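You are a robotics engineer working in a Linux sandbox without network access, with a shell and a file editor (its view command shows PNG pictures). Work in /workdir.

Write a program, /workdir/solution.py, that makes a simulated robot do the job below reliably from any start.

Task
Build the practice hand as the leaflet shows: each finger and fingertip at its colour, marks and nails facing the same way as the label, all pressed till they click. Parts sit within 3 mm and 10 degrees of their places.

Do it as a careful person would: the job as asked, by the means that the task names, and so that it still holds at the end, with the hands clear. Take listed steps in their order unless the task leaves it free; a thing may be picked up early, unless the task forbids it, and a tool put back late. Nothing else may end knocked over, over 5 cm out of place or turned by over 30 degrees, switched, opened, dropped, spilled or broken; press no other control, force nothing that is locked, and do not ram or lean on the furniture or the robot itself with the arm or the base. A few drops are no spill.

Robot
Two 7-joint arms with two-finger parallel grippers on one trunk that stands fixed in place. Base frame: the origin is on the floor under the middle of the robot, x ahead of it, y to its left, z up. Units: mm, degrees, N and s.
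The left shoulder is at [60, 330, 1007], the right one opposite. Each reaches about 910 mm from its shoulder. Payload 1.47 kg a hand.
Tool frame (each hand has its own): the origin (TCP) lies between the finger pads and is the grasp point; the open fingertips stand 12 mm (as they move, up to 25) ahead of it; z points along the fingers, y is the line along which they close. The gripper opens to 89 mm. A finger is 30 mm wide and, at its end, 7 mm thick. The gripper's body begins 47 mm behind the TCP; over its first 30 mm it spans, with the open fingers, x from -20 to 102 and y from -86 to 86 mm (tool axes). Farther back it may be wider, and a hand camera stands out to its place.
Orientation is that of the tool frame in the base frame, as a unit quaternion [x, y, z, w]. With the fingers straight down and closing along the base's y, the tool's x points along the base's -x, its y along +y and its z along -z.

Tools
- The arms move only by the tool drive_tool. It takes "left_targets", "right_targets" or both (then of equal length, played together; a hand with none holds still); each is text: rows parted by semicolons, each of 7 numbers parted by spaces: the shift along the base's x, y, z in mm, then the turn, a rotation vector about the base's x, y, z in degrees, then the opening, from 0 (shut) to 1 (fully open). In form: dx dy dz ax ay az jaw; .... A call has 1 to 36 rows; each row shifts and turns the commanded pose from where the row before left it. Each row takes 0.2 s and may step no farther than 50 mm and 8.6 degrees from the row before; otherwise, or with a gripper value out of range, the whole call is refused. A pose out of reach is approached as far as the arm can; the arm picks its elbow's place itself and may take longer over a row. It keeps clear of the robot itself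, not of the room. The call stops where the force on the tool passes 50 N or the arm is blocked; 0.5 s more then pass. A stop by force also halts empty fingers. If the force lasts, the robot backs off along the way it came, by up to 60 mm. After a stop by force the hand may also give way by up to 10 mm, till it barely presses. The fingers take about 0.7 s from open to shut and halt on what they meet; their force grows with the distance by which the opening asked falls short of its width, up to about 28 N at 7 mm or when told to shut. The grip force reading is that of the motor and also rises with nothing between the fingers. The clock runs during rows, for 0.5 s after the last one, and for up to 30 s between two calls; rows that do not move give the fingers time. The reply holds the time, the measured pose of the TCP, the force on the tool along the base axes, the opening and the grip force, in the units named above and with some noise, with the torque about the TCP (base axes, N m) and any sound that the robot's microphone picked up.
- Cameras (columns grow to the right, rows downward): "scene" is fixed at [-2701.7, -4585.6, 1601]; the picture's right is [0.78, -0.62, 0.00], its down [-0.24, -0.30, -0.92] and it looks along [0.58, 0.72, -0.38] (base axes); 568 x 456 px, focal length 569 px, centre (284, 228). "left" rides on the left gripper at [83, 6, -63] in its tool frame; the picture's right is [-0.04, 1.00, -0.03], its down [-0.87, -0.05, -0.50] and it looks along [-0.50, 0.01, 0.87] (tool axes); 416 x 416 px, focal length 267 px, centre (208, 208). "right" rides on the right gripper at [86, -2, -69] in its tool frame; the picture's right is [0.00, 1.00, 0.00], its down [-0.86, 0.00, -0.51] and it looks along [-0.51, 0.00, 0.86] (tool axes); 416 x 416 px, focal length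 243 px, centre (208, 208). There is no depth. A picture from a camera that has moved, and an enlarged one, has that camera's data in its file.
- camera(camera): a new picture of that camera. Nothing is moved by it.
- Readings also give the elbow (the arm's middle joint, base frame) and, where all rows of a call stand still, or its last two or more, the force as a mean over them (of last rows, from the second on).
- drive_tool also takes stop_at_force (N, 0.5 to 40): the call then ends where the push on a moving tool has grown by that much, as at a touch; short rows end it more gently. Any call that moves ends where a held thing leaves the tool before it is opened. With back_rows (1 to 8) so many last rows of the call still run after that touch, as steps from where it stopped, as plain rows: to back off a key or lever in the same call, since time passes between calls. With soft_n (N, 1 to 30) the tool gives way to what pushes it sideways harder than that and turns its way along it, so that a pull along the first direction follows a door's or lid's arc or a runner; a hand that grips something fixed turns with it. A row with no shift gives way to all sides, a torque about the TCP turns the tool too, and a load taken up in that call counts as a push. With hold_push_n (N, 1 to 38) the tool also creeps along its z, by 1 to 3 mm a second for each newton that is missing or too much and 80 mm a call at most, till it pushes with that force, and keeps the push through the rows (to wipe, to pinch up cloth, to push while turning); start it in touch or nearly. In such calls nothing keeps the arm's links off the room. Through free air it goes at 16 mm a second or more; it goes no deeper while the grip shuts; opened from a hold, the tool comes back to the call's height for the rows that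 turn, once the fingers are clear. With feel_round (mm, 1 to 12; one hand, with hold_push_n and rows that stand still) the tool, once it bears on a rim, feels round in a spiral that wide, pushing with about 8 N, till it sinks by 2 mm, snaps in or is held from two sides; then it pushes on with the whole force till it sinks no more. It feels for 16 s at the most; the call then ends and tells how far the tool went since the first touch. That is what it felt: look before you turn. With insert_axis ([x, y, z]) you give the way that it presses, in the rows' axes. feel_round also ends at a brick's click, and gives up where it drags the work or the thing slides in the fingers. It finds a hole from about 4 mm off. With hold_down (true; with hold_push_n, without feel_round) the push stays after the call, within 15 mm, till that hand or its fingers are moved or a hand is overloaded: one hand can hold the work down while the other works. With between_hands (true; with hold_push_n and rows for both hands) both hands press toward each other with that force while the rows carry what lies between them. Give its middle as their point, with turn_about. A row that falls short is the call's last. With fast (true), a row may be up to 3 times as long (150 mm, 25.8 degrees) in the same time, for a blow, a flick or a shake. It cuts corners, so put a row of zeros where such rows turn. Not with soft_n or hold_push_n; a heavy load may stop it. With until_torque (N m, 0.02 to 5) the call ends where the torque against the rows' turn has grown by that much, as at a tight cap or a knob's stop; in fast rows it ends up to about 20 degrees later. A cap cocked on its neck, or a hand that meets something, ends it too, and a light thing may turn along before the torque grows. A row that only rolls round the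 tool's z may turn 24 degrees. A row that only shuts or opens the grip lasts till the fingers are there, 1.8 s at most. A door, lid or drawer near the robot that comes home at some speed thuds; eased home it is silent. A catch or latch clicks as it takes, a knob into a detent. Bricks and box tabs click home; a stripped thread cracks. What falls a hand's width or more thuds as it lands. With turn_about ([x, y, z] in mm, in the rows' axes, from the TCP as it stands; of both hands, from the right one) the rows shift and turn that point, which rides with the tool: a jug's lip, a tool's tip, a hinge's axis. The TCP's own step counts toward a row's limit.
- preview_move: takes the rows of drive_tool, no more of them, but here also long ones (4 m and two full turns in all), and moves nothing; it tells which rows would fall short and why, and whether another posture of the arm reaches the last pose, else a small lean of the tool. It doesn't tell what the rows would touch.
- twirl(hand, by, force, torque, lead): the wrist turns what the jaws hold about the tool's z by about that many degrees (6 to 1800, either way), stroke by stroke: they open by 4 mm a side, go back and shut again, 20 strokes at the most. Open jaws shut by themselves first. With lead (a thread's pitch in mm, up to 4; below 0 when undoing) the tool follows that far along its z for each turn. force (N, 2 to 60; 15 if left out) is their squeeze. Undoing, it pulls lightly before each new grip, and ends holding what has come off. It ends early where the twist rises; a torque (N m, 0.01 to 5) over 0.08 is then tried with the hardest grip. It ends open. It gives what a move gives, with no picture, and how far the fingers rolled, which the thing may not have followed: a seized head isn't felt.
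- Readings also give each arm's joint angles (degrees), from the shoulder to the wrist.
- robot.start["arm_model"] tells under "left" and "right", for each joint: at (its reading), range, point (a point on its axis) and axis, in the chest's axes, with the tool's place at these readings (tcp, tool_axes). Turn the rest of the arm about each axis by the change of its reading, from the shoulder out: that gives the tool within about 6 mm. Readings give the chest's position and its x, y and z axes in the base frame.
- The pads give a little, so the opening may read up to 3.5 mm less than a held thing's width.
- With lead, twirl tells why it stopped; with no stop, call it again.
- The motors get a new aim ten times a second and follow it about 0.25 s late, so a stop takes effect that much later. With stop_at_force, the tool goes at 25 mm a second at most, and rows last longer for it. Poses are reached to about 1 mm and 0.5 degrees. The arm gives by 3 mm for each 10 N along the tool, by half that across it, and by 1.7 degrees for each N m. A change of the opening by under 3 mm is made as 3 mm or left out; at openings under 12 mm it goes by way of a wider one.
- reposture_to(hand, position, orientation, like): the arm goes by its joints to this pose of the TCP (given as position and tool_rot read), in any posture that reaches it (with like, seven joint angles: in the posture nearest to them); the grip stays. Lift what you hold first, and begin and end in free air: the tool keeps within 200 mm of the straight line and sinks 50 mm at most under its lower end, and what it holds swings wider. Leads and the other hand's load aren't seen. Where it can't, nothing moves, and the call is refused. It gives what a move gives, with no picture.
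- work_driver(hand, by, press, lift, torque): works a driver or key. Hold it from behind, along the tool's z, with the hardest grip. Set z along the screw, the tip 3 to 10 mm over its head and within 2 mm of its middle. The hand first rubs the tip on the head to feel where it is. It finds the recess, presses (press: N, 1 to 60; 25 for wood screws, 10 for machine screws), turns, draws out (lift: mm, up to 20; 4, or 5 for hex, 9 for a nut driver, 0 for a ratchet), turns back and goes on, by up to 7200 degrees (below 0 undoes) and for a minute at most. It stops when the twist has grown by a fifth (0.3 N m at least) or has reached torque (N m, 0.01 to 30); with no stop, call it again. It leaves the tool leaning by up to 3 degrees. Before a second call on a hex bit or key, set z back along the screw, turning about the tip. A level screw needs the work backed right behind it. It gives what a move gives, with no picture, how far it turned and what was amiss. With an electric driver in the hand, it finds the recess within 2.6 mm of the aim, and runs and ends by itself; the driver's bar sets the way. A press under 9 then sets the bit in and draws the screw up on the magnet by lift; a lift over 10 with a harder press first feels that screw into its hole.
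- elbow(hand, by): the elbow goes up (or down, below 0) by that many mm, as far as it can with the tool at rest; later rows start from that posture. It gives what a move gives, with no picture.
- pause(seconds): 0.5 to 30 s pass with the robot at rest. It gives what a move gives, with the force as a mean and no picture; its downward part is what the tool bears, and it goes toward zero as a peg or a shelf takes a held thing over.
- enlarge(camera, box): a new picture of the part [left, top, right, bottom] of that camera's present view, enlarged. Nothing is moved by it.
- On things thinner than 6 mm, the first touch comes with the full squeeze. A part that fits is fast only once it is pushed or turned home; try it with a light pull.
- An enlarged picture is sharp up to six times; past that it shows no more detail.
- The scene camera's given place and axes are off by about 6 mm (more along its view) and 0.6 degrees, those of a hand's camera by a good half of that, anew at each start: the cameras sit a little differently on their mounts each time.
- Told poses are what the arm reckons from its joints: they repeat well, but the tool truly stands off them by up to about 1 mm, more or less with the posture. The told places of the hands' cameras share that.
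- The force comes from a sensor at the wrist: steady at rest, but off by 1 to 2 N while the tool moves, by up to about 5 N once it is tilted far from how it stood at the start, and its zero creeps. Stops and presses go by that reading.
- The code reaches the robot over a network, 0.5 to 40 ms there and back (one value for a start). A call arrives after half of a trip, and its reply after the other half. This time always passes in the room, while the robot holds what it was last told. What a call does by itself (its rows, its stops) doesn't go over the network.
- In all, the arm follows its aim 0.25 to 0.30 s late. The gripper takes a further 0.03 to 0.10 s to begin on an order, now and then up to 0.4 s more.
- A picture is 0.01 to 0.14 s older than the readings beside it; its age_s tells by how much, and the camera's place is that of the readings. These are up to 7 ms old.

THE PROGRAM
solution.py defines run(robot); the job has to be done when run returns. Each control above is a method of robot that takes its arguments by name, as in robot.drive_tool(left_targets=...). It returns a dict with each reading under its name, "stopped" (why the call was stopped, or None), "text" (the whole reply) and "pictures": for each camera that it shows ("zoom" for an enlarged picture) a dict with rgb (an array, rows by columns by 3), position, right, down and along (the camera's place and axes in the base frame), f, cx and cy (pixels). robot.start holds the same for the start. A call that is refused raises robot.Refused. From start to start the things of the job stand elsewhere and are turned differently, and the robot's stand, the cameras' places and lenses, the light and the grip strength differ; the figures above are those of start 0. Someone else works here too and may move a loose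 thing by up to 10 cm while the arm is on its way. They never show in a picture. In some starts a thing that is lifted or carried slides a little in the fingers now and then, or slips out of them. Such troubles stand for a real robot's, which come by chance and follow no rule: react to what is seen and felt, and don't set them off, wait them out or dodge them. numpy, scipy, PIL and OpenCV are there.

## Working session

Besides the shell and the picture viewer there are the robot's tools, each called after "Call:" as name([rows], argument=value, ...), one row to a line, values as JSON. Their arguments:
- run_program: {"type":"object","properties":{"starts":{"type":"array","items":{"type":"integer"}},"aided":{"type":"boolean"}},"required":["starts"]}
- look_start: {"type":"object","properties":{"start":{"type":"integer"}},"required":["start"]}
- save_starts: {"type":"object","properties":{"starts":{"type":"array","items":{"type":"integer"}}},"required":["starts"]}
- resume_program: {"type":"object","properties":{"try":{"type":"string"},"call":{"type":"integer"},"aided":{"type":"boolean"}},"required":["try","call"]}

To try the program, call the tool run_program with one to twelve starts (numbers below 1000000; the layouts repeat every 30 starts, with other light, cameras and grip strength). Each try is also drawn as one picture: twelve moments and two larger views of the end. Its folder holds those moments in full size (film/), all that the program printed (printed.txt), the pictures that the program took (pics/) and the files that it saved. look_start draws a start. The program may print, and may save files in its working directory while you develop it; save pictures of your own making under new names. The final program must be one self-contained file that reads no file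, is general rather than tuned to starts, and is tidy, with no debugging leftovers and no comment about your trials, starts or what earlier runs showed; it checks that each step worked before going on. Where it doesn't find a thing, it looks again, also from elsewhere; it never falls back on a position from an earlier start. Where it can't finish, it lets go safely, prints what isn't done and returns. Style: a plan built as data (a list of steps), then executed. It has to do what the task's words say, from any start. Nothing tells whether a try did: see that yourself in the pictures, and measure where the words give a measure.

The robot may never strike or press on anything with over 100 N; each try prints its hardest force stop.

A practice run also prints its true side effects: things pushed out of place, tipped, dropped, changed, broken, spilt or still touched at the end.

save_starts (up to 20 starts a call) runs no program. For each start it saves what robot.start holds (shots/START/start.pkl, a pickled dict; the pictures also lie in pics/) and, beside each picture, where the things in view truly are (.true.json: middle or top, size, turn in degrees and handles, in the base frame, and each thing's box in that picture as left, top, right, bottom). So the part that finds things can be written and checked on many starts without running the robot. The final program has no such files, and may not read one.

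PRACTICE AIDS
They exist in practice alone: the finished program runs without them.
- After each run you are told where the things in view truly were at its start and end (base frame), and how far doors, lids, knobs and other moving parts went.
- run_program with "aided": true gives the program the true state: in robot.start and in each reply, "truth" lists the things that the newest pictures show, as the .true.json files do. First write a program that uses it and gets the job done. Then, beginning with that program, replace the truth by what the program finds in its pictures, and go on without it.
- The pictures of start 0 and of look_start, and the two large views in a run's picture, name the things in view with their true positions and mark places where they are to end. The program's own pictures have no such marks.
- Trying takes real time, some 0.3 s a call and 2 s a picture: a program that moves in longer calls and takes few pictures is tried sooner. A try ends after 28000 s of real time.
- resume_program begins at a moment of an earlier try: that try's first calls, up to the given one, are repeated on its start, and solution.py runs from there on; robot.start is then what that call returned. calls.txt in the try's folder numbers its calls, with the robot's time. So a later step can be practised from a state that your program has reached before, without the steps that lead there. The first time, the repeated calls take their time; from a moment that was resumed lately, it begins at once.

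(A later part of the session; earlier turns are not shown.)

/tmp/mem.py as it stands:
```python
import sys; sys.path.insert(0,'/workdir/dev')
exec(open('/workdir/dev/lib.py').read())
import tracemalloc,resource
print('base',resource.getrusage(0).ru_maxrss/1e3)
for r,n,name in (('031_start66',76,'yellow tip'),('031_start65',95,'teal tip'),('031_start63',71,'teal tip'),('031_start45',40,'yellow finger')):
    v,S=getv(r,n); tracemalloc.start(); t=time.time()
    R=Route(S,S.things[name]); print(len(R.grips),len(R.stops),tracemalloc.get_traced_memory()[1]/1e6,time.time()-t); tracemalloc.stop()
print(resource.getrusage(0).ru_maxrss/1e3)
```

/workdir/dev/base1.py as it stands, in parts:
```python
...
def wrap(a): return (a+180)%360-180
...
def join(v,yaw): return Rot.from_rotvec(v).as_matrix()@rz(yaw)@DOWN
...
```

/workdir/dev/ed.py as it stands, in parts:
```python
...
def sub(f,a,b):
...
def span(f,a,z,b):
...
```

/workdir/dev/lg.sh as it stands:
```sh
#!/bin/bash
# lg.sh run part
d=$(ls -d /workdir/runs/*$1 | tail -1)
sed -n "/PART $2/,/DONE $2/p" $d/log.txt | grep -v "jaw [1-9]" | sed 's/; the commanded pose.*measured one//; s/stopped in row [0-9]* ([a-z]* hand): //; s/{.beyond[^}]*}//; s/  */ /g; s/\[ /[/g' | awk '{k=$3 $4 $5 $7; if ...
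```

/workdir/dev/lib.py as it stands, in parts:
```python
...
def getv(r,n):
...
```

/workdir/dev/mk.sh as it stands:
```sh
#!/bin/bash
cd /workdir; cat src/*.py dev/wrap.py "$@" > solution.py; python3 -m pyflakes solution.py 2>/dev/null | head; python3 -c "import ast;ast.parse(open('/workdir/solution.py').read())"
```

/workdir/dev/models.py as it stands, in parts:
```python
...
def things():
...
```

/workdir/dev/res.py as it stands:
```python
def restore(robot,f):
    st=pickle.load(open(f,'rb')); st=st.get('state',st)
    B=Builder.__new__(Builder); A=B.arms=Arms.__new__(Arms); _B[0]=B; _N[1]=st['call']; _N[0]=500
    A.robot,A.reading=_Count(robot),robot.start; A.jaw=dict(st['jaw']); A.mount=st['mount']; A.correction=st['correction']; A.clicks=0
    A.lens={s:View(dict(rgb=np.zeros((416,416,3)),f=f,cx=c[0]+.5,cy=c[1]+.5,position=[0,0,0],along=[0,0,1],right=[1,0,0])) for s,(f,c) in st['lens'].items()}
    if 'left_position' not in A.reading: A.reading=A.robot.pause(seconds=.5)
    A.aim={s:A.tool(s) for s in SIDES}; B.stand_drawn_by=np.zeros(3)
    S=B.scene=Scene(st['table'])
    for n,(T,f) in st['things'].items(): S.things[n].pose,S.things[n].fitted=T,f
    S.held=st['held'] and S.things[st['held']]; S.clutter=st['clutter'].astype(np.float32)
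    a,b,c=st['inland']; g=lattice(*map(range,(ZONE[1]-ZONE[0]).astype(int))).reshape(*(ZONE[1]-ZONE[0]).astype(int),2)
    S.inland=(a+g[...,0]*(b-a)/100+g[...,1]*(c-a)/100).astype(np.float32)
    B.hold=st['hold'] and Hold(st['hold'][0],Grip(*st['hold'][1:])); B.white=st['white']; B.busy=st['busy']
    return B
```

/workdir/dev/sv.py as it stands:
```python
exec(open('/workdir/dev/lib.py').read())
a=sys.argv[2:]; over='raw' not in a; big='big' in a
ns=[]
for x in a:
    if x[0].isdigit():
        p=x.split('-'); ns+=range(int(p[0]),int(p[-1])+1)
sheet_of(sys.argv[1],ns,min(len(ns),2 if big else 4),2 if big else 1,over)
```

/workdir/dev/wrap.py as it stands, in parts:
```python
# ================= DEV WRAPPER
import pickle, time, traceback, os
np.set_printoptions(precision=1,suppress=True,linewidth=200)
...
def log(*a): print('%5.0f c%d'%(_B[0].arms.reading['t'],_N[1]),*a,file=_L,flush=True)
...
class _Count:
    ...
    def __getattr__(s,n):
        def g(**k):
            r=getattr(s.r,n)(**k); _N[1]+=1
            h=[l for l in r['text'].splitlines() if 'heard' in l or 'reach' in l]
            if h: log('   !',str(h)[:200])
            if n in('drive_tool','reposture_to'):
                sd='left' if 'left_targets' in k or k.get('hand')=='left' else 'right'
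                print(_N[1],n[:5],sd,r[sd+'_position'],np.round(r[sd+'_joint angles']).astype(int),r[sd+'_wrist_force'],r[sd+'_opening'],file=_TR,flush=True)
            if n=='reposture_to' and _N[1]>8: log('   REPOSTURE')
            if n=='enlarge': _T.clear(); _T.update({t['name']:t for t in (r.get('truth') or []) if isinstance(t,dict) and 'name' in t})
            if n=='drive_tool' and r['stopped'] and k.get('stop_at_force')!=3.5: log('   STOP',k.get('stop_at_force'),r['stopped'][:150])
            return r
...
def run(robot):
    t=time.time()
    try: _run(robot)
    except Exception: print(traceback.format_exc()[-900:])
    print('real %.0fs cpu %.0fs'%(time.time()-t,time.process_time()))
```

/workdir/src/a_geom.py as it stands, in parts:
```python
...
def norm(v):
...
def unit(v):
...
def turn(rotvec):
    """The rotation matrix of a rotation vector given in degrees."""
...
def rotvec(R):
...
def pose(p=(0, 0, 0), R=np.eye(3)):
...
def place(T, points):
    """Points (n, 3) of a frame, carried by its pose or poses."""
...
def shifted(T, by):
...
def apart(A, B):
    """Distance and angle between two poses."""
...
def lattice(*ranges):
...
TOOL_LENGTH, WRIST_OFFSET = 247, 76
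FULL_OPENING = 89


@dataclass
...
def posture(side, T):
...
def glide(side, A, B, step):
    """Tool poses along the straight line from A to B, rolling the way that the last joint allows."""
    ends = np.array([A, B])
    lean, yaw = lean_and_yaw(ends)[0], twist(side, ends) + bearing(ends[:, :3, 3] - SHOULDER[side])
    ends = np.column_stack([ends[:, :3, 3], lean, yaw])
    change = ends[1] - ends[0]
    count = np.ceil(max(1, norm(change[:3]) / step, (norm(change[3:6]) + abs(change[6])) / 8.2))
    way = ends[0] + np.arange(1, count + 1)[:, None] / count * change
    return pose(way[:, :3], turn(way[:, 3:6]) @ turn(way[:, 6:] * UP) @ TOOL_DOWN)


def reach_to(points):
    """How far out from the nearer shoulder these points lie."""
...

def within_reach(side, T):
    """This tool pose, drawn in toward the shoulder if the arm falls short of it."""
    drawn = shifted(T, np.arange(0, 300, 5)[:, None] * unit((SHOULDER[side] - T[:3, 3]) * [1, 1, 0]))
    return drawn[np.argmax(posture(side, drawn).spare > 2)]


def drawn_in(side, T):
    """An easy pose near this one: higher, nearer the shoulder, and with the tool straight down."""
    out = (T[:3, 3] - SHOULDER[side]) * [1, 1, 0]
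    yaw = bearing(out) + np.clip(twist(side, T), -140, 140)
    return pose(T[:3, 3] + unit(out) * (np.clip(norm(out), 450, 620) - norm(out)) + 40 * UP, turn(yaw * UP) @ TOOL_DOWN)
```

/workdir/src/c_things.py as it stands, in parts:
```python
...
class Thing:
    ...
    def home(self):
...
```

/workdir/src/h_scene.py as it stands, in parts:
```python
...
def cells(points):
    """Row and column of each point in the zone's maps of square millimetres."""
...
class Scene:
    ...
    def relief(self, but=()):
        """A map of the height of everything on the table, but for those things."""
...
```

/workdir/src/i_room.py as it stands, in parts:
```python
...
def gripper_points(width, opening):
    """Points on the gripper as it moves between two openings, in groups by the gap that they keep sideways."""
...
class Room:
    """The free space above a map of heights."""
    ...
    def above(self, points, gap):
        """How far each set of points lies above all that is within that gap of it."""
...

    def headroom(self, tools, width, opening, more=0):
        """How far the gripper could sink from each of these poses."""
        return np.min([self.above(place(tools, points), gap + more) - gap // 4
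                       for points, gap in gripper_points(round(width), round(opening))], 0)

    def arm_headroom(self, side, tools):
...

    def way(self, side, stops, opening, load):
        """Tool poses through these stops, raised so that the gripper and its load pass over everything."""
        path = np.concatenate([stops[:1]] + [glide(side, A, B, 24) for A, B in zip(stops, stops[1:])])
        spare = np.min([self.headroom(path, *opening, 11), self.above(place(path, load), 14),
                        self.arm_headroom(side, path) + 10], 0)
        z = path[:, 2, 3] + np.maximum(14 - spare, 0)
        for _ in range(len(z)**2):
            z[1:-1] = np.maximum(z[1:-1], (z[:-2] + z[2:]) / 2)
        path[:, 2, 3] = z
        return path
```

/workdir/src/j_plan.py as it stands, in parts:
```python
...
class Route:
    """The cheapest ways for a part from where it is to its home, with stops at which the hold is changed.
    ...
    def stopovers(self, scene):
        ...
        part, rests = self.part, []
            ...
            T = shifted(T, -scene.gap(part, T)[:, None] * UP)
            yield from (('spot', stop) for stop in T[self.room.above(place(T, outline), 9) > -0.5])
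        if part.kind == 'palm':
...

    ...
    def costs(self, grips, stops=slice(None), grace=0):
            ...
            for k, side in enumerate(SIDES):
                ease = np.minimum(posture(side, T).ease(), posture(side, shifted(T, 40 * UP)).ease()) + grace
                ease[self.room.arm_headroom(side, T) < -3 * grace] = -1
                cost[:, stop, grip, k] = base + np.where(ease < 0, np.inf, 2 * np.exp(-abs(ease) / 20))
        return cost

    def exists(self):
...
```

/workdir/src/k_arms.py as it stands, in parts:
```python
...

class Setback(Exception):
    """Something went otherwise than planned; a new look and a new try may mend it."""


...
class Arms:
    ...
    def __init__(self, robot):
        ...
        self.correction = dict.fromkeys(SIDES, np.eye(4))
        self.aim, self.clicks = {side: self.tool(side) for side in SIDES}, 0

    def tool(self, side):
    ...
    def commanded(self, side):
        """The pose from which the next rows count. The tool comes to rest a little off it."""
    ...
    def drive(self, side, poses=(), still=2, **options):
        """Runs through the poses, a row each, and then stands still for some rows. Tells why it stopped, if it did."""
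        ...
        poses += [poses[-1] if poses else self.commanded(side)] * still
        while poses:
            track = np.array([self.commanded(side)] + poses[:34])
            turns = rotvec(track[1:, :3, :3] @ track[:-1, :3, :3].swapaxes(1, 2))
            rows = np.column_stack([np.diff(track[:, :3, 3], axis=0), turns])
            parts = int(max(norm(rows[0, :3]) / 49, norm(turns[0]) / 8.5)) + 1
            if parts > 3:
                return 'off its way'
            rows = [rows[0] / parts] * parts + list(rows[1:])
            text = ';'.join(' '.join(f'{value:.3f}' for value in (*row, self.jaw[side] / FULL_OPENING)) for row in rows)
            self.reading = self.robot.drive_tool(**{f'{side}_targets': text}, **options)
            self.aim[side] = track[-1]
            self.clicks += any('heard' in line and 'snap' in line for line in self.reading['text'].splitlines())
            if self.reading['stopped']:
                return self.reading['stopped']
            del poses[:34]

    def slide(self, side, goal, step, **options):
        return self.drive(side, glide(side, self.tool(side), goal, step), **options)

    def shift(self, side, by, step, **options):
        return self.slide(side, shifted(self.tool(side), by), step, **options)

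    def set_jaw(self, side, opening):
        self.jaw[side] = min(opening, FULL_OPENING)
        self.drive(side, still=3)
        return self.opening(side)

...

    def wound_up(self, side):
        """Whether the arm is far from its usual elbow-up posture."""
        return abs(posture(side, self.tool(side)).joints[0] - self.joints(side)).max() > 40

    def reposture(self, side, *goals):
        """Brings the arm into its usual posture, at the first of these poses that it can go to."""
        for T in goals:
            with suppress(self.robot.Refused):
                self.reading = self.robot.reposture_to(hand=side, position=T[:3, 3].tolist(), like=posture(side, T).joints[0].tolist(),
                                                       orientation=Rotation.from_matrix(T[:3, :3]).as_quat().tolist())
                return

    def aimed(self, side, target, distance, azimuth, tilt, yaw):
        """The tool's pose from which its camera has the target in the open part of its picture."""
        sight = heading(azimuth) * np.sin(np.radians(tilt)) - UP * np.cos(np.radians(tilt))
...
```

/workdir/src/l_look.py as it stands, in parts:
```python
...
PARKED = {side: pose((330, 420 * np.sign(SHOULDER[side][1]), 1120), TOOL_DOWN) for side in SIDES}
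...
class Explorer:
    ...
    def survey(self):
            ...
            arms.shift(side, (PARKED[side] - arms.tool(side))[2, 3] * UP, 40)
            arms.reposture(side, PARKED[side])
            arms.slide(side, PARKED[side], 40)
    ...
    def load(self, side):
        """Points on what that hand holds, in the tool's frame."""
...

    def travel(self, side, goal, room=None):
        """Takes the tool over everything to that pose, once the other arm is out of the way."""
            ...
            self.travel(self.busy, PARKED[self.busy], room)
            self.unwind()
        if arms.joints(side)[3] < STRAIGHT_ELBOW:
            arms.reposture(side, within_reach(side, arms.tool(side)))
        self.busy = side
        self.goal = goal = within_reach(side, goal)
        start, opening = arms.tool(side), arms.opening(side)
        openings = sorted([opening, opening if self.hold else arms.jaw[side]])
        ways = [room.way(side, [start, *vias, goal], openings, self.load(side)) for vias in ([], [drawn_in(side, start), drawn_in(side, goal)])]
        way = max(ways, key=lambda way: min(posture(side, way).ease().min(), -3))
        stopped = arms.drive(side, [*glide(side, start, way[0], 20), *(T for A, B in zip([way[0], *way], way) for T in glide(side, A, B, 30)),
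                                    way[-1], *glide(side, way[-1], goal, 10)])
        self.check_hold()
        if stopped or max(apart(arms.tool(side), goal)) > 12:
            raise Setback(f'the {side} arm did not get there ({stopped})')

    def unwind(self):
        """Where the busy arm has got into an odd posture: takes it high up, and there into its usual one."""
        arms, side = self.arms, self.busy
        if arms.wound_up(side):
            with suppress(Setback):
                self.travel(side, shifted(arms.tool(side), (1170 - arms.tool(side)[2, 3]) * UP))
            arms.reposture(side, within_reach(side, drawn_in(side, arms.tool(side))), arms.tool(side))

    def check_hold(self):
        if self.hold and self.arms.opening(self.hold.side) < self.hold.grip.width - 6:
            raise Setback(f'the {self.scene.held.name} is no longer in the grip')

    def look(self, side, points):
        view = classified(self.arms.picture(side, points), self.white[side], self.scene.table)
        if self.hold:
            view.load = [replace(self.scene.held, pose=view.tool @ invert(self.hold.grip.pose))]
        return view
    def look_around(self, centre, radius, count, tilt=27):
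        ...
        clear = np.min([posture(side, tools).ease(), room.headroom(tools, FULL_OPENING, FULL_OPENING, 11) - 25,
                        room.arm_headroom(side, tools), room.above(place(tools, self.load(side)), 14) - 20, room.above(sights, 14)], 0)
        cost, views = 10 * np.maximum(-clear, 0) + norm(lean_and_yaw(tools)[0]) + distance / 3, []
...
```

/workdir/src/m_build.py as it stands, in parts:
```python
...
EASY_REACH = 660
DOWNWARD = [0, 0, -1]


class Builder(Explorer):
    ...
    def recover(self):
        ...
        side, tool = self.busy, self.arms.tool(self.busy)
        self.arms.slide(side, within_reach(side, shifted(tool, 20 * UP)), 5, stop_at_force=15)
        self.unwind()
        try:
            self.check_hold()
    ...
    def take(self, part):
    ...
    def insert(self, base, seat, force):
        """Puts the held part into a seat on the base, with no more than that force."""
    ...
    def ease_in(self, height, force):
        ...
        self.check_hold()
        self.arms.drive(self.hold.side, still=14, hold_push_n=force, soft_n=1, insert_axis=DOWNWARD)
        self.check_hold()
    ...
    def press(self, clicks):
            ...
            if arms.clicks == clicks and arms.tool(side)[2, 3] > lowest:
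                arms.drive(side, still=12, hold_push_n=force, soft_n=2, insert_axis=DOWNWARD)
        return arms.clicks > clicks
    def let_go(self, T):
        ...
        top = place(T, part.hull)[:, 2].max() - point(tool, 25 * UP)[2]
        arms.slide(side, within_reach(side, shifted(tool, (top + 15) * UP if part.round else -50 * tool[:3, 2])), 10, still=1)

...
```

```bash
cd /workdir && cat dev/ed.py && cat > /tmp/e1.py <<'E'
import sys; sys.path.insert(0,'/workdir/dev')
from ed import *
sub('a','''FULL_OPENING = 89

''','''JOINT_AXES, JOINT_ZEROS = (UP, EY, UP, EY, -UP, EY, -UP), (0, 0, 0, 180, 0, 0, 0)
LINKS = (0, 0, 0), (0, 0, 0), (52.5, 0, 293), (77.5, 0, 0), (0, 0, -342.5), (WRIST_OFFSET, 0, 0), (0, 0, -TOOL_LENGTH)
FULL_OPENING = 89


def tool_poses(side, joints):
    T = pose(SHOULDER[side])
    for axis, link, angles in zip(JOINT_AXES, LINKS, (joints * MIRROR[side] - JOINT_ZEROS).T):
        T = T @ pose(R=turn(angles[:, None] * axis)) @ pose(link)
    return T @ pose(R=TOOL_DOWN)


def wrist_tipping(joints):
    """Whether the wrist is nearly straight or bent back, so that it may flip as the tool turns."""
    return (joints[..., 5] < 20) | (abs(joints[..., 4]) > 100)

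''')
sub('a','''    return pose(way[:, :3], turn(way[:, 3:6]) @ turn(way[:, 6:] * UP) @ TOOL_DOWN)
''','''    return within_reach(side, pose(way[:, :3], turn(way[:, 3:6]) @ turn(way[:, 6:] * UP) @ TOOL_DOWN))
''')
span('a','def within_reach','def drawn_in','''def within_reach(side, T):
    """These tool poses, drawn in toward the shoulder where the arm falls short of them."""
    for _ in range(12):
        lack = np.maximum(2 - posture(side, T).spare, 0).reshape(*T.shape[:-2], 1)
        if lack.max() < 0.05:
            break
        T = shifted(T, lack * unit((SHOULDER[side] - T[..., :3, 3]) * [1, 1, 0]))
    return T


''')
sub('i','''        return np.min([self.above(place(tools, points), gap + more) - gap // 4
                       for points, gap in gripper_points(round(width), round(opening))], 0)
''','''        return np.min([self.clearance(tools, points, gap + more) - gap // 4
                       for points, gap in gripper_points(round(width), round(opening))], 0)
''')
sub('i','''    def headroom(self,''','''    def clearance(self, poses, points, gap):
        """The same for these points as they are carried by each of the poses."""
        batches = np.array_split(poses.reshape(-1, 4, 4), poses.size // 1600 + 1)
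        return np.concatenate([self.above(place(batch, points), gap) for batch in batches]).reshape(poses.shape[:-2])

    def headroom(self,''')
span('i','    def way(self','        for _ in range(len(z)','''    def spare(self, side, tools, openings, load):
        """How far a travelling arm and its load could sink from each of these poses."""
        return np.min([self.headroom(tools, *openings, 11), self.clearance(tools, load, 14), self.arm_headroom(side, tools) + 10], 0)

    def way(self, side, stops, openings, load):
        """Tool poses through these stops, raised so that the gripper and its load pass over everything."""
        path = np.concatenate([stops[:1]] + [glide(side, A, B, 24) for A, B in zip(stops, stops[1:])])
        for _ in range(2):
            z = path[:, 2, 3] + np.maximum(14 - self.spare(side, path, openings, load), 0)
''')
sub('i','''        for _ in range(len(z)**2):
            z[1:-1] = np.maximum(z[1:-1], (z[:-2] + z[2:]) / 2)
        path[:, 2, 3] = z
''','''            for _ in range(len(z)**2):
                z[1:-1] = np.maximum(z[1:-1], (z[:-2] + z[2:]) / 2)
            path[:, 2, 3] = z
            path = within_reach(side, path)
''')
sub('j','T[self.room.above(place(T, outline), 9) > -0.5]','T[self.room.clearance(T, outline, 9) > -0.5]')
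sub('j','''                ease = np.minimum(posture(side, T).ease(), posture(side, shifted(T, 40 * UP)).ease()) + grace
''','''                arm = posture(side, T)
                ease = np.minimum(arm.ease(), posture(side, shifted(T, (60 if self.part.round else 40) * UP)).ease()) + grace
''')
sub('j','base + np.where(ease < 0, np.inf, 2 * np.exp(-abs(ease) / 20))','base + np.where(ease < 0, np.inf, 2 * np.exp(-abs(ease) / 20) + wrist_tipping(arm.joints))')
span('k','        while poses:','    def slide(','''        while poses:
            track = np.array([self.commanded(side)] + poses)
            turns = rotvec(track[1:, :3, :3] @ track[:-1, :3, :3].swapaxes(1, 2))
            rows = np.column_stack([np.diff(track[:, :3, 3], axis=0), turns])
            parts = np.maximum(norm(rows[:, :3]) / 49, norm(turns) / 8.5).astype(int) + 1
            if parts.max() > 3:
                return 'off its way'
            count = np.searchsorted(parts.cumsum(), MOST_ROWS, 'right')
            rows = np.repeat((rows / parts[:, None])[:count], parts[:count], 0)
            text = ';'.join(' '.join(f'{value:.3f}' for value in (*row, self.jaw[side] / FULL_OPENING)) for row in rows)
            self.reading = self.robot.drive_tool(**{f'{side}_targets': text}, **options)
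            self.aim[side], self.pushing = track[count], 'hold_push_n' in options
            self.clicks += any('heard' in line and 'snap' in line for line in self.reading['text'].splitlines())
            if self.reading['stopped'] or 'out of reach' in self.reading['text']:
                return self.reading['stopped'] or 'out of reach'
            del poses[:count]

    def bear_down(self, side, force, soft):
        """Pushes down with that force, giving way to any sideways push that is more than soft."""
        self.drive(side, still=13, hold_push_n=force, soft_n=soft, insert_axis=DOWNWARD)

''')
sub('k','''        self.jaw[side] = min(opening, FULL_OPENING)
''','''        # A push lasts beyond its call, and would throw the hand down as the pads let go.
        if self.pushing:
            self.bear_down(side, 3, soft=2)
        self.jaw[side] = min(opening, FULL_OPENING)
''')
sub('k',"self.aim, self.clicks = {side: self.tool(side) for side in SIDES}, 0","self.aim, self.clicks, self.pushing = {side: self.tool(side) for side in SIDES}, 0, False")
sub('k','''class Setback(''','''MOST_ROWS = 36
DOWNWARD = [0, 0, -1]


class Setback(''')
span('k','    def wound_up','    def aimed','''    def wound_up(self, side):
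        """Whether the arm is far from its usual posture, or where it may flip into another one."""
        joints = self.joints(side)
        return abs(posture(side, self.tool(side)).joints[0] - joints).max() > 45 or wrist_tipping(joints) or joints[3] < STRAIGHT_ELBOW

    def reposture(self, side, T, joints):
        """Takes the arm by its joints to that pose and posture. Tells whether it went."""
        with suppress(self.robot.Refused):
            self.reading = self.robot.reposture_to(hand=side, position=T[:3, 3].tolist(), like=joints.tolist(),
                                                   orientation=Rotation.from_matrix(T[:3, :3]).as_quat().tolist())
            return not self.reading['stopped']
        return False

''')
sub('l','arms.reposture(side, PARKED[side])','arms.reposture(side, PARKED[side], posture(side, PARKED[side]).joints[0])')
span('l','''            self.unwind()
        if arms.joints''','    def check_hold','''        self.busy = side
        self.goal = goal = within_reach(side, goal)
        if np.any(np.greater(apart(arms.tool(side), goal), (90, 15))):
            self.unwind(room)
        start = arms.tool(side)
        ways = [room.way(side, [start, *vias, goal], *self.bulk(side)) for vias in ([], [drawn_in(side, start), drawn_in(side, goal)])]
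        way = max(ways, key=lambda way: min(posture(side, way).ease().min(), -3))
        stopped = arms.drive(side, [*glide(side, start, way[0], 20), *(T for A, B in zip([way[0], *way], way) for T in glide(side, A, B, 30)),
                                    way[-1], *glide(side, pose(goal[:3, 3] * [1, 1, 0] + way[-1, 2, 3] * UP, goal[:3, :3]), goal, 10)])
        self.check_hold()
        if stopped or max(apart(arms.tool(side), goal)) > 12:
            raise Setback(f'the {side} arm did not get there ({stopped})')

    def unwind(self, room):
        """Where the busy arm is wound up: takes it into its usual posture, by the first of some ways that is clear."""
        arms, side = self.arms, self.busy
        if not arms.wound_up(side):
            return
        if (lack := 30 - room.spare(side, arms.tool(side)[None], *self.bulk(side))[0]) > 5:
            arms.shift(side, lack * UP, 15)
        share, joints = np.linspace(0, 1, 25)[1:, None], arms.joints(side)
        ends = posture(side, within_reach(side, shifted(drawn_in(side, arms.tool(side)), lattice([0], [0], (0, 80, 160, 260))))).joints
        ways = [joints + share * (end - joints) + np.sin(np.pi * share) * bow * np.eye(7)[1] for bow in (0, -15, 15, -30, 30) for end in ends]
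        way = max(ways, key=lambda way: np.minimum(room.spare(side, tool_poses(side, way), *self.bulk(side)), 20).sum())
        legs = np.array([leg[-1] for leg in np.array_split(way, abs(way[-1] - joints).max() // 50 + 1)])
        all(arms.reposture(side, T, leg) for T, leg in zip(tool_poses(side, legs), legs))

''')
sub('l','''    def travel(self,''','''    def bulk(self, side):
        """The openings that the hand passes through on its next move, and its load."""
        opening = self.arms.opening(side)
        return sorted([opening, opening if self.hold else self.arms.jaw[side]]), self.load(side)

    def travel(self,''')
sub('l','room.above(place(tools, self.load(side)), 14) - 20','room.clearance(tools, self.load(side), 14) - 20')
sub('m','DOWNWARD = [0, 0, -1]\n','')
sub('m','''        self.arms.slide(side, within_reach(side, shifted(tool, 20 * UP)), 5, stop_at_force=15)
        self.unwind()
''','''        self.arms.shift(side, 20 * UP, 5, stop_at_force=15)
        self.unwind(Room(self.scene.relief()))
''')
sub('m','self.arms.drive(self.hold.side, still=14, hold_push_n=force, soft_n=1, insert_axis=DOWNWARD)','self.arms.bear_down(self.hold.side, force, soft=1)')
sub('m','arms.drive(side, still=12, hold_push_n=force, soft_n=2, insert_axis=DOWNWARD)','arms.bear_down(side, force, soft=2)')
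sub('m','arms.slide(side, within_reach(side, shifted(tool, (top + 15) * UP if part.round else -50 * tool[:3, 2])), 10, still=1)','arms.shift(side, (top + 15) * UP if part.round else -50 * tool[:3, 2], 10, still=1)')
E
python3 /tmp/e1.py && sed -n '/def bulk/,/def check_hold/p' src/l_look.py && OMP_NUM_THREADS=1 python3 /tmp/mem.py
```

```text
import glob
def sub(f,a,b):
    f=glob.glob(f'/workdir/src/{f}_*.py')[0] if len(f)==1 else f
    s=open(f).read(); assert s.count(a)==1,(f,s.count(a),a[:60]); open(f,'w').write(s.replace(a,b))
def span(f,a,z,b):
    "replace from a up to (not including) z"
    f=glob.glob(f'/workdir/src/{f}_*.py')[0] if len(f)==1 else f
    s=open(f).read(); assert s.count(a)==1,(f,s.count(a),a[:60]); i=s.index(a); j=s.index(z,i+1) if z else len(s); open(f,'w').write(s[:i]+b+s[j:])
    def bulk(self, side):
        """The openings that the hand passes through on its next move, and its load."""
        opening = self.arms.opening(side)
        return sorted([opening, opening if self.hold else self.arms.jaw[side]]), self.load(side)

    def travel(self, side, goal, room=None):
        """Takes the tool over everything to that pose, once the other arm is out of the way."""
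        arms, room = self.arms, room or Room(self.scene.relief())
        if self.busy == OTHER[side]:
            self.travel(self.busy, PARKED[self.busy], room)
        self.busy = side
        self.goal = goal = within_reach(side, goal)
        if np.any(np.greater(apart(arms.tool(side), goal), (90, 15))):
            self.unwind(room)
        start = arms.tool(side)
        ways = [room.way(side, [start, *vias, goal], *self.bulk(side)) for vias in ([], [drawn_in(side, start), drawn_in(side, goal)])]
        way = max(ways, key=lambda way: min(posture(side, way).ease().min(), -3))
        stopped = arms.drive(side, [*glide(side, start, way[0], 20), *(T for A, B in zip([way[0], *way], way) for T in glide(side, A, B, 30)),
                                    way[-1], *glide(side, pose(goal[:3, 3] * [1, 1, 0] + way[-1, 2, 3] * UP, goal[:3, :3]), goal, 10)])
        self.check_hold()
        if stopped or max(apart(arms.tool(side), goal)) > 12:
            raise Setback(f'the {side} arm did not get there ({stopped})')

    def unwind(self, room):
        """Where the busy arm is wound up: takes it into its usual posture, by the first of some ways that is clear."""
        arms, side = self.arms, self.busy
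        if not arms.wound_up(side):
            return
        if (lack := 30 - room.spare(side, arms.tool(side)[None], *self.bulk(side))[0]) > 5:
            arms.shift(side, lack * UP, 15)
        share, joints = np.linspace(0, 1, 25)[1:, None], arms.joints(side)
        ends = posture(side, within_reach(side, shifted(drawn_in(side, arms.tool(side)), lattice([0], [0], (0, 80, 160, 260))))).joints
        ways = [joints + share * (end - joints) + np.sin(np.pi * share) * bow * np.eye(7)[1] for bow in (0, -15, 15, -30, 30) for end in ends]
        way = max(ways, key=lambda way: np.minimum(room.spare(side, tool_poses(side, way), *self.bulk(side)), 20).sum())
        legs = np.array([leg[-1] for leg in np.array_split(way, abs(way[-1] - joints).max() // 50 + 1)])
        all(arms.reposture(side, T, leg) for T, leg in zip(tool_poses(side, legs), legs))

    def check_hold(self):
base 96.568
204 147 61.983795 2.045332193374634
223 150 65.758623 2.2052464485168457
242 150 70.892556 2.5096330642700195
79 89 50.980954 1.2803564071655273
242.644
```

```bash
cd /workdir && cat > /tmp/e2.py <<'E'
import sys; sys.path.insert(0,'/workdir/dev')
from ed import *
span('l','        stopped = arms.drive(side, [*glide','        self.check_hold()','''        over_start, over_goal = (shifted(end, (over - end)[2, 3] * UP) for end, over in ((start, way[0]), (goal, way[-1])))
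        across = [T for A, B in zip([way[0], *way], way) for T in glide(side, A, B, 30)]
        stopped = arms.drive(side, [*glide(side, start, over_start, 20), *across, way[-1], *glide(side, over_goal, goal, 10)])
''')
sub('dev/wrap.py','''            r=getattr(s.r,n)(**k); _N[1]+=1
''','''            try: r=getattr(s.r,n)(**k)
            except s.Refused as e: log('   REFUSED',n,str(e)[:200],np.round(k.get('like',0))); raise
            _N[1]+=1
''')
sub('dev/wrap.py',"log('   REPOSTURE')","log('   REPOSTURE',np.round(k['like']).astype(int),'got',np.round(r[sd+'_joint angles']).astype(int),r[sd+'_position'],r['stopped'] or '')")
sub('dev/wrap.py',"    print('real %.0fs cpu %.0fs'%(time.time()-t,time.process_time()))","    print('real %.0fs cpu %.0fs %.0fMB'%(time.time()-t,time.process_time(),resource.getrusage(0).ru_maxrss/1e3))")
sub('dev/wrap.py',"import pickle, time, traceback, os","import pickle, time, traceback, os, resource\n_print=print; _seen=set()\ndef print(*a,**k):\n    if 'file' in k or str(a) not in _seen: _print(*a,**k)\n    if 'file' not in k: _seen.add(str(a))")
sub('dev/res.py',"A.clicks=0","A.clicks=0; A.pushing=False; B.tried=[]; B.goal=None")
E
python3 /tmp/e2.py; dev/lg.sh 031_start68 "teal tip" | head -40; grep -n "PART teal tip" -A12 runs/031_start68/log.txt | grep -o "v[0-9]*" | head -3
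```

```text
735 c283 PART teal tip
761 c292 HUNT teal tip [571.4 -75.2 766.3]
774 c298 see v76 teal tip 0.76 d[0.2 -0.1 0.3] r[0.2 -0.7 -1.1] err[1 1 -1]
807 c301 feel None off [0.4 -0.5 -0.4] F [0.4 0.5 0.1]
815 c304 HUNT teal tip [586.5 -61.5 766.3]
837 c311 see v79 teal tip -0.20 REJECTED d[-0. -0.1 4.2] r[6.9 1. -28.3] err[3 11 0]
837 c311 see v79 teal tip 0.79 d[5.4 -25.2 8.8] r[-44.2 -9.2 20.4] err[1 0 0]
837 c311 PUSHED teal tip [8.6 1.3 -0.6]
837 c311 SETBACK there was no room to take it
858 c320 HUNT teal tip [579.6 -73.9 765.7]
870 c326 see v86 teal tip 0.78 d[-0.3 0. 0.3] r[-0.1 0.6 -0.5] err[0 0 0]
890 c329 feel None off [-0.2 -0.4 0.6] F [0.6 0.5 0.1]
898 c332 HUNT teal tip [561.6 -84.3 765.6]
920 c339 see v89 teal tip -0.16 REJECTED d[5.4 3.9 -0.8] r[27.4 11.4 -146.1] err[-17 -11 -1]
920 c339 see v89 teal tip 0.80 d[1.6 21. -2.5] r[0.2 9.2 -0.1] err[1 0 -1]
920 c339 PUSHED teal tip [1.4 -1.1 0.7]
920 c339 SETBACK there was no room to take it
941 c348 HUNT teal tip [580.9 -74.8 766.3]
952 c354 see v96 teal tip 0.73 d[-0.2 -0.1 0.2] r[-0.3 0.2 -0.8] err[1 0 -1]
969 c356 feel None off [-0.4 0.1 0.2] F [-0.3 -0.5 0.7]
976 c359 HUNT teal tip [565.2 -79.6 766.1]
988 c365 see v99 teal tip 0.68 d[-1. 1. -3.6] r[9. 2.5 -13.2] err[1 0 -1]
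988 c365 PUSHED teal tip [-15.2 -9.2 -0.2]
988 c365 SETBACK there was no room to take it
1008 c374 HUNT teal tip [565.6 -83.8 765.9]
1020 c380 see v106 teal tip 0.64 d[0.2 -0.3 0.5] r[-0.8 -1.4 2. ] err[0 1 -1]
1032 c383 REPOSTURE
1044 c385 feel None off [0.4 -0.1 0.2] F [0.4 0.4 0.2]
1052 c388 HUNT teal tip [562. -99. 765.7]
1073 c395 see v109 teal tip 0.51 d[-0.1 -1.9 6.5] r[4.1 -2.1 -88.9] err[1 0 -3]
1073 c395 PUSHED teal tip [-8.9 -11.9 -1.5]
1073 c395 SETBACK there was no room to take it
1093 c404 HUNT teal tip [556.4 -95.3 764.1]
1104 c410 see v116 teal tip 0.77 d[-0.9 1.7 1. ] r[-2.8 5.2 -12. ] err[0 0 0]
1121 c412 feel None off [0.5 0.4 -0.3] F [-0.3 -0.4 0.6]
1128 c415 HUNT teal tip [553. -80.7 766.5]
1140 c421 see v119 teal tip 0.26 REJECTED d[6.9 1.1 -3.5] r[0.4 -3.3 67.3] err[-3 4 -1]
1140 c421 see v119 teal tip 0.74 d[4.3 0.3 -8.5] r[-2.1 9.1 16.7] err[0 0 -1]
1140 c421 PUSHED teal tip [-0.8 3.1 -0.1]
1140 c421 SETBACK there was no room to take it
v76
v79
v79
```

```bash
cd /workdir && python3 dev/sv.py 031_start68 70-77 raw; cat > /tmp/t.py <<'E'
import sys; sys.path.insert(0,'/workdir/dev')
exec(open('/workdir/dev/lib.py').read())
v,S=getv('031_start68',77); p=S.things['teal tip']
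print(S.table,p.pose,S.things['stand'].pose,p.home, reach_to(p.home[:3,3]))
R=Route(S,p)
print(len(R.grips),np.isfinite(R.take[0]).sum(0),np.isfinite(R.put[1]).sum(0))
for k in set(R.kinds): print(k,np.round(R.rest[R.kinds==k]))
E
OMP_NUM_THREADS=1 python3 /tmp/t.py
```

```text
753.3007338219036 [[ -0.     0.23  -0.97 603.59]
 [ -0.11   0.97   0.23 -65.11]
 [  0.99   0.1    0.02 765.98]
 [  0.     0.     0.     1.  ]] [[  0.06  -1.    -0.   663.52]
 [  1.     0.06  -0.   116.49]
 [  0.    -0.     1.   752.02]
 [  0.     0.     0.     1.  ]] [[  0.06  -1.    -0.   661.98]
 [  1.     0.06  -0.   104.99]
 [  0.    -0.     1.   947.01]
 [  0.     0.     0.     1.  ]] 642.662541509016
213 [ 87 102] [130   0]
start [44.]
home [0.]
spot [23. 19. 17. 19. 15. 16. 16. 16. 22. 22. 23. 26. 25. 18. 20. 23. 23. 23. 26. 24. 22. 18. 19. 18. 19. 22. 23. 23. 23. 16. 16. 16. 15. 16. 17. 17. 22. 20. 22. 23. 23. 23.
 20. 16. 16. 15. 19. 18. 20. 19. 21. 23. 17. 17. 21. 16. 22. 22.  7.  7.  7.  7.  7.  7.  7.  7.  7.  7.  7.  7.  8.  8.  8.  8.  8.  8.  8.  8.  8.  8.  8.  8. 14. 14.
 14. 14. 14. 14. 14. 14. 14. 14. 14. 14.  7.  7.  7.  7.  7.  7.  7.  7.  7.  7.  7.  7.  7.  7.  7.  7.  7.  7.  7.  7.  7.  7.  7.  7.  7.  7.  7.  7.  7.  7.  7.  7.
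  8.  8.  7.  7.  8.  8.  8.  8.  8.  8.  8.  8.  8.  8.  8.  8.]
```

View /workdir/pics/m.png

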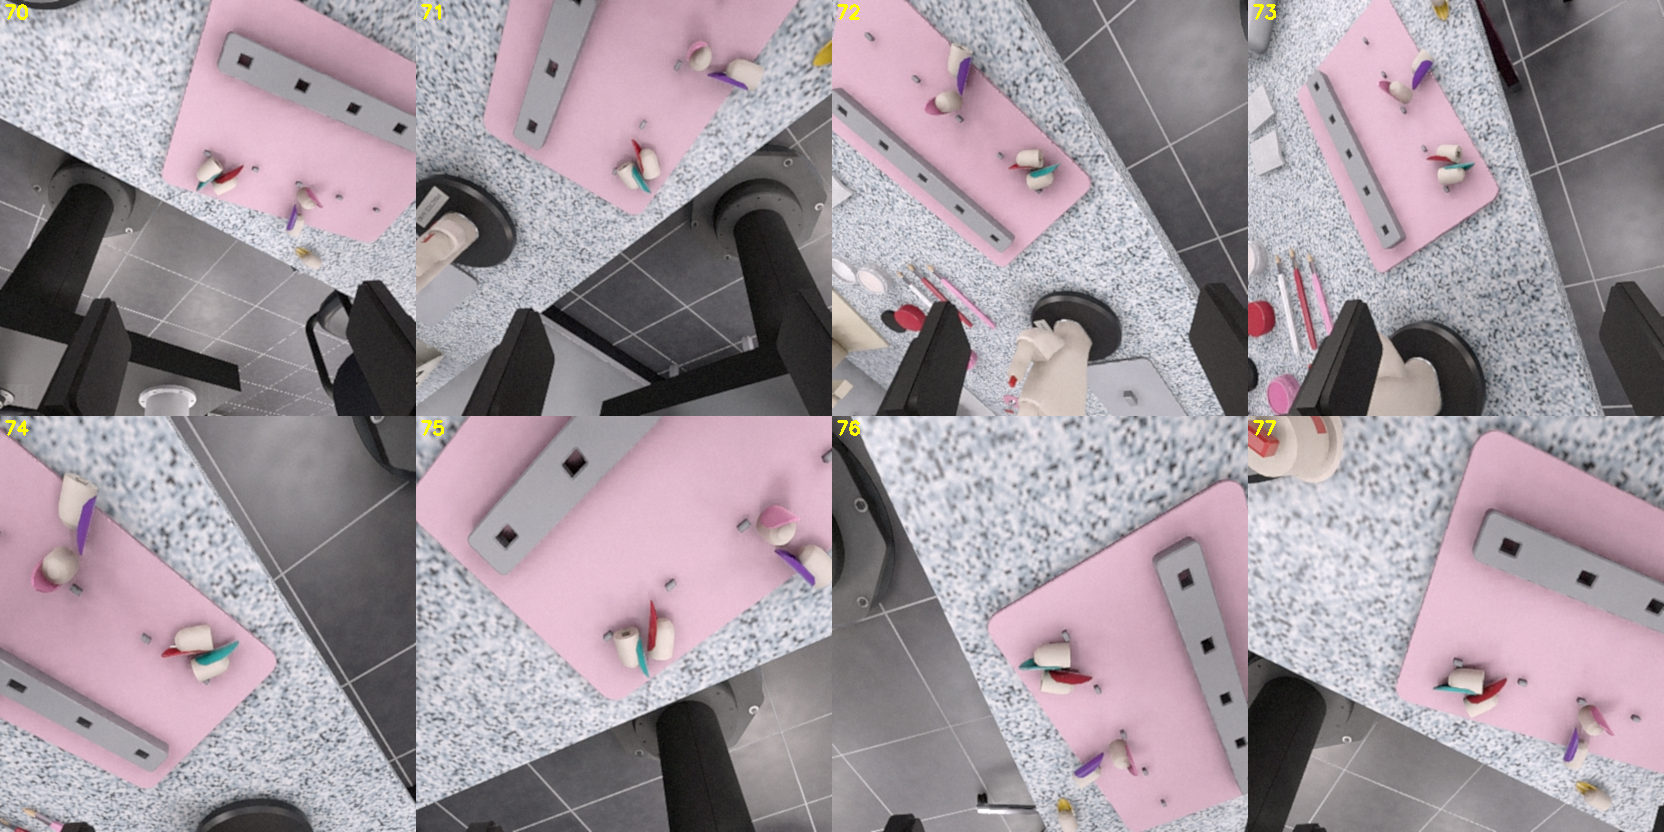

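```bash
cd /workdir && cat > /tmp/t.py <<'E'
import sys; sys.path.insert(0,'/workdir/dev')
exec(open('/workdir/dev/lib.py').read())
for n in (70,76,83,93,103,113,123,160,200,250,300):
    v,S=getv('031_start68',n); p=S.things['teal tip']
    R=Route(S,p)
    print(n,p.middle,p.pose[:3,2],len(R.grips),np.isfinite(R.take[0]).sum(0),np.isfinite(R.put[1]).sum(0),R.exists(),R.room.relief[cells(p.middle)]-S.table)
v,S=getv('031_start68',76); p=S.things['teal tip']
h=S.relief([p])-S.table; i,j=cells(p.middle); h=h[i-90:i+90,j-90:j+90]
im=cv2.applyColorMap((np.sqrt(h.clip(0,100)/100)*255).astype(np.uint8),cv2.COLORMAP_TURBO)
cv2.imwrite('pics/r.png',cv2.resize(im[::-1,::-1],None,fx=3,fy=3,interpolation=0))
E
OMP_NUM_THREADS=1 python3 /tmp/t.py
```

```text
70 [571.37 -75.15 766.34] [-0.97  0.23  0.03] 122 [0 0] [122   0] False 4.742906314815173
76 [571.37 -75.15 766.34] [-0.97  0.23  0.03] 122 [0 0] [122   0] False 4.742906314815173
83 [579.61 -73.92 765.74] [-0.54  0.82 -0.18] 122 [0 0] [120   0] False 5.021470767940173
93 [580.9  -74.79 766.27] [-0.53  0.85 -0.02] 122 [0 0] [122   0] False 5.021470767940173
103 [565.61 -83.84 765.86] [-0.65  0.76  0.04] 122 [0 0] [122   0] False 4.742906314815173
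113 [556.35 -95.33 764.15] [-0.65  0.76 -0.05] 122 [0 0] [111  22] False 4.742906314815173
123 [554.32 -91.9  766.48] [-0.82  0.57  0.01] 122 [0 0] [111  22] False 4.742906314815173
160 [ 572.02 -114.12  766.51] [-0.89  0.45 -0.  ] 149 [16 27] [110  20] True 4.742906314815173
200 [ 569.2  -112.53  766.41] [-0.92  0.4  -0.01] 140 [16 18] [110  20] True 4.742906314815173
250 [ 567.83 -111.19  766.32] [-0.95  0.31 -0.02] 140 [16 18] [110  20] True 4.742906314815173
300 [579.08 -94.37 766.48] [-0.97  0.26 -0.  ] 128 [6 6] [111  22] True 20.607896549190173
```

```bash
cd /workdir && cat src/c_things.py && sed -n 1,92p src/c_shapes.py
```

```text
# ---------------------------------------------------------------- the kit

FINGER_LENGTH = {'red': 34, 'yellow': 50, 'teal': 59, 'purple': 54, 'pink': 39}
SOCKETS = {'red': (-67, 0, 68), 'yellow': (-34.5, 0, 112), 'teal': (-11.5, 0, 112),
           'purple': (11.5, 0, 112), 'pink': (34.5, 0, 112)}
RACK_HOLES = [(x, 40, 19) for x in range(-100, 101, 50)]
BOARD_THICKNESS = 6
FOOT_RADIUS, FOOT_HEIGHT = 62, 18
PALM_POST = Shape(block('grey', (-29, -6, 0), (29, 6, 18)))
UPRIGHT = np.eye(3)[None]
ON_ITS_SIDE = turn(90 * EX) @ turn(np.arange(0, 360, 15)[:, None] * UP)


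def finger_shape(colour):
    length = FINGER_LENGTH[colour]
    heights, radii = length * np.array([0, 0.37, 0.5, 0.58, 0.66, 1]), (9.05, 8.55, 9, 7.9, 8.7, 8)
    mark = sheet([arc(z, np.interp(z, heights, radii) + 0.15, 47) for z in (2.1, 14)])
    return Shape(solid('cream', list(map(circle, heights, radii))) + [(colour, mark)]
                 + peg(colour, 4.2, 2.95, 0, -12, 1) + peg(colour, 3.25, 1.9, length, length + 8.9, 0.65))


def tip_shape(colour):
    nail = [np.vstack([arc(z, 8.6, half_angle), arc(z, 7.6, half_angle)[::-1]])
            for z, half_angle in ((3.3, 32), (8.5, 62), (18, 64), (26.2, 54), (32.1, 31), (35, 8))]
    return Shape(solid('cream', list(map(circle, (0, 15.2, 20.2, 23.5), (8, 8, 6.65, 3.1))))
                 + [(colour, tube(nail)), ('hole', lid(rectangle(0, 3.6, 2.3)[::-1]))])


def palm_shape():
    body = ((0, 27.9, 18.8), (18, 27.3, 19), (28, 28.7, 18.3), (45, 36.6, 17.5), (62, 43.1, 16.2),
            (80, 46.1, 15), (100, 47.2, 13.3), (112, 46.8, 12))
    ball = ((26, 8, 6.7, -20.6), (40, 20, 14, -39.3), (52, 23.3, 13.3, -53.9), (68, 16.5, 11.1, -63.6))
    return Shape(solid('cream', [oval(z, half_x, half_y, half_y) for z, half_x, half_y in body])
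                 + solid('cream', [oval(z, half_x, half_y, half_y, x) for z, half_x, half_y, x in ball])
                 + [('hole', lid(rectangle(z, 4.7, 3.2, x))) for x, _, z in SOCKETS.values()]
                 + [('hole', lid(rectangle(0, 12.2, 7.2)[::-1]))])


def stand_shape():
    foot = (0, FOOT_RADIUS), (FOOT_HEIGHT - 3.5, FOOT_RADIUS), (FOOT_HEIGHT, FOOT_RADIUS - 3.8)
    return Shape(solid('black', [circle(z, radius, 48) for z, radius in foot])
                 + solid('grey', [oval(z, 29, 20, 18) for z in (FOOT_HEIGHT, 23)]) + peg('grey', 11.8, 6.7, 23, 46, 0.9)
                 + [('white', lid(rectangle(FOOT_HEIGHT + 0.2, 32.3, 8.3, 0, -36.1)))])


def rack_shape():
    """The pink board, with its bar of holes for the fingers and its pins for the fingertips."""
    return Shape(solid('board', [oval(z, 135, 85, 12) for z in (0, BOARD_THICKNESS)])
                 + solid('grey', [oval(z, 118, 12.3, 2, 0, 40) for z in (BOARD_THICKNESS, 19)])
                 + [face for x in range(-90, 91, 45) for face in peg('grey', 2.8, 1.8, BOARD_THICKNESS, 13, 0.3, x, -40)]
                 + [('hole', lid(rectangle(z, 5, 3.45, x, y))) for x, y, z in RACK_HOLES])


def palm_board_shape():
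    return Shape(solid('grey', [oval(z, 90, 60, 12) for z in (0, BOARD_THICKNESS)]))


@dataclass(eq=False)
class Thing:
    """Something on the table. A part belongs at its seat on its base, and goes that deep in.

    The signs tell where to look for it: (material, width of a square, least share of that square)."""
    name: str
    kind: str
    shape: Shape
    signs: list
    rests: np.ndarray
    base: 'Thing' = None
    seat: tuple = None
    depth: float = 0
    pose: np.ndarray = None
    fitted: bool = False

    def __post_init__(self):
        corners = self.shape.corners.reshape(-1, 3)
        self.hull = corners[np.unique((corners @ lattice(*[range(-2, 3)] * 3).T).argmax(0))]
        self.flat, self.round = self.base is None, self.kind in ('finger', 'tip')

    @property
    def middle(self):
        return point(self.pose, self.shape.middle)

    @property
    def upright(self):
        return self.pose[2, 2] > 0.93

    @property
    def home(self):
        return self.base.pose @ pose(self.seat)


def kit():
    """All known things by name, in the order in which they are best looked for."""
    stand = Thing('stand', 'stand', stand_shape(), [('white', 8, 0.6), ('black', 45, 0.5)], UPRIGHT, fitted=True)
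    palm = Thing('palm', 'palm', palm_shape(), [('cream', 16, 0.85)], turn([0 * EX, 93 * EX, -93 * EX]), stand, (0, 0, 24), 22)
    things = [Thing('rack', 'board', rack_shape(), [('board', 30, 0.9)], UPRIGHT), stand, palm,
              Thing('palm board', 'board', palm_board_shape(), [('grey', 25, 0.8)], UPRIGHT)]
    rests = np.concatenate([ON_ITS_SIDE, UPRIGHT.repeat(12, 0)])
    fingers = [Thing(f'{colour} finger', 'finger', finger_shape(colour), [(colour, 2, 0.4), ('cream', 22, 0.08)], rests,
                     palm, SOCKETS[colour], 12) for colour in COLOURS]
    tips = [Thing(f'{colour} tip', 'tip', tip_shape(colour), finger.signs, rests, finger, (0, 0, FINGER_LENGTH[colour]), 9)
            for colour, finger in zip(COLOURS, fingers)]
    return {thing.name: thing for thing in things + fingers + tips}


# ---------------------------------------------------------------- shapes

COLOURS = ('red', 'yellow', 'teal', 'purple', 'pink')
MATERIALS = COLOURS + ('cream', 'board', 'grey', 'black', 'white', 'hole', 'table')


class Shape:
    """Smooth patches of one material each, given as (material, triangles)."""

    def __init__(self, patches):
        self.patches = patches
        self.corners = np.concatenate([triangles for _, triangles in patches])
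        self.patch = np.repeat(np.arange(len(patches)), [len(triangles) for _, triangles in patches])
        self.material = np.array([MATERIALS.index(name) for name, _ in patches])[self.patch]
        self.ahead = np.where(self.material == MATERIALS.index('hole'), 1.5, 0)
        self.low, self.high = self.corners.min((0, 1)), self.corners.max((0, 1))
        self.middle, self.radius = (self.low + self.high) / 2, norm(self.high - self.low) / 2


def oval(z, half_x, half_y, corner, x=0, y=0, steps=7):
    """A level rectangle with rounded corners."""
    corner = min(corner, half_x, half_y)
    quarters = [corner * heading(np.linspace(0, 90, steps) + 90 * k) + [sx * (half_x - corner), sy * (half_y - corner), 0]
                for k, (sx, sy) in enumerate([(1, 1), (-1, 1), (-1, -1), (1, -1)])]
    return np.concatenate(quarters) + [x, y, z]


def circle(z, radius, steps=32):
    return radius * heading(np.arange(steps) * 360 / steps) + z * UP


def rectangle(z, half_x, half_y, x=0, y=0):
    return oval(z, half_x, half_y, 0, x, y, steps=1)


def sheet(rows):
    rows = np.asarray(rows)
    a, b, c, d = rows[:-1, :-1], rows[:-1, 1:], rows[1:, 1:], rows[1:, :-1]
    return np.concatenate([np.stack(corners, -2).reshape(-1, 3, 3) for corners in ((a, b, c), (a, c, d))])


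def tube(rings):
    return sheet([np.vstack([ring, ring[:1]]) for ring in rings])


def lid(ring):
    return np.stack([np.broadcast_to(ring.mean(0), ring.shape), ring, np.roll(ring, -1, 0)], 1)


def solid(material, rings):
    return [(material, tube(rings)), (material, lid(rings[-1])), (material, lid(rings[0][::-1]))]


def prism(material, rings):
    rings = np.array(rings)
    return [(material, sheet(rings[:, [k - 1, k]])) for k in range(4)] + solid(material, rings)[1:]


def block(material, low, high):
    (x, y, _), (half_x, half_y, _) = np.add(low, high) / 2, np.subtract(high, low) / 2
    return prism(material, [rectangle(z, half_x, half_y, x, y) for z in (low[2], high[2])])


def peg(material, half_x, half_y, root, end, chamfer, x=0, y=0):
    way = 1 if end > root else -1
    return prism(material, [rectangle(z, half_x - cut, half_y - cut, x, y)
                            for z, cut in ((root, 0), (end - way * chamfer, 0), (end, chamfer))][::way])


def arc(z, radius, half_angle, y=0, steps=9):
    """A level arc on the front side."""
    return radius * heading(np.linspace(-half_angle, half_angle, steps) - 90) + [0, y, z]


def finger_reach(opening):
    """How far the gripper's finger tips stand ahead of the tool's origin."""
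    return np.sqrt(57**2 - (opening / 2 - 8.2)**2) - 32


def finger_boxes(opening):
    """The gripper's fingers as boxes in the tool's frame, two of each: pads, their mounts, then the links."""
    tip, gap = finger_reach(opening), opening / 2 + 0.5
    boxes = [((-14.8, gap, tip - 38), (14.8, gap + 7.5, tip)), ((-8, gap + 7, tip - 60), (8, gap + 13.7, tip - 10)),
             ((-10, gap + 3, tip - 60), (10, gap + 17, tip - 31)), ((-10, gap + 4, -50), (10, gap + 30, tip - 44)),
             ((-10, 14, -60), (10, 54 + 0.36 * opening, tip - 56))]
    return np.sort([np.multiply(box, (1, side, 1)) for box in boxes for side in (1, -1)], 1)


def boxes_shape(boxes):
    return Shape([('black', np.concatenate([face for box in boxes for _, face in block('black', *box)]))])
```

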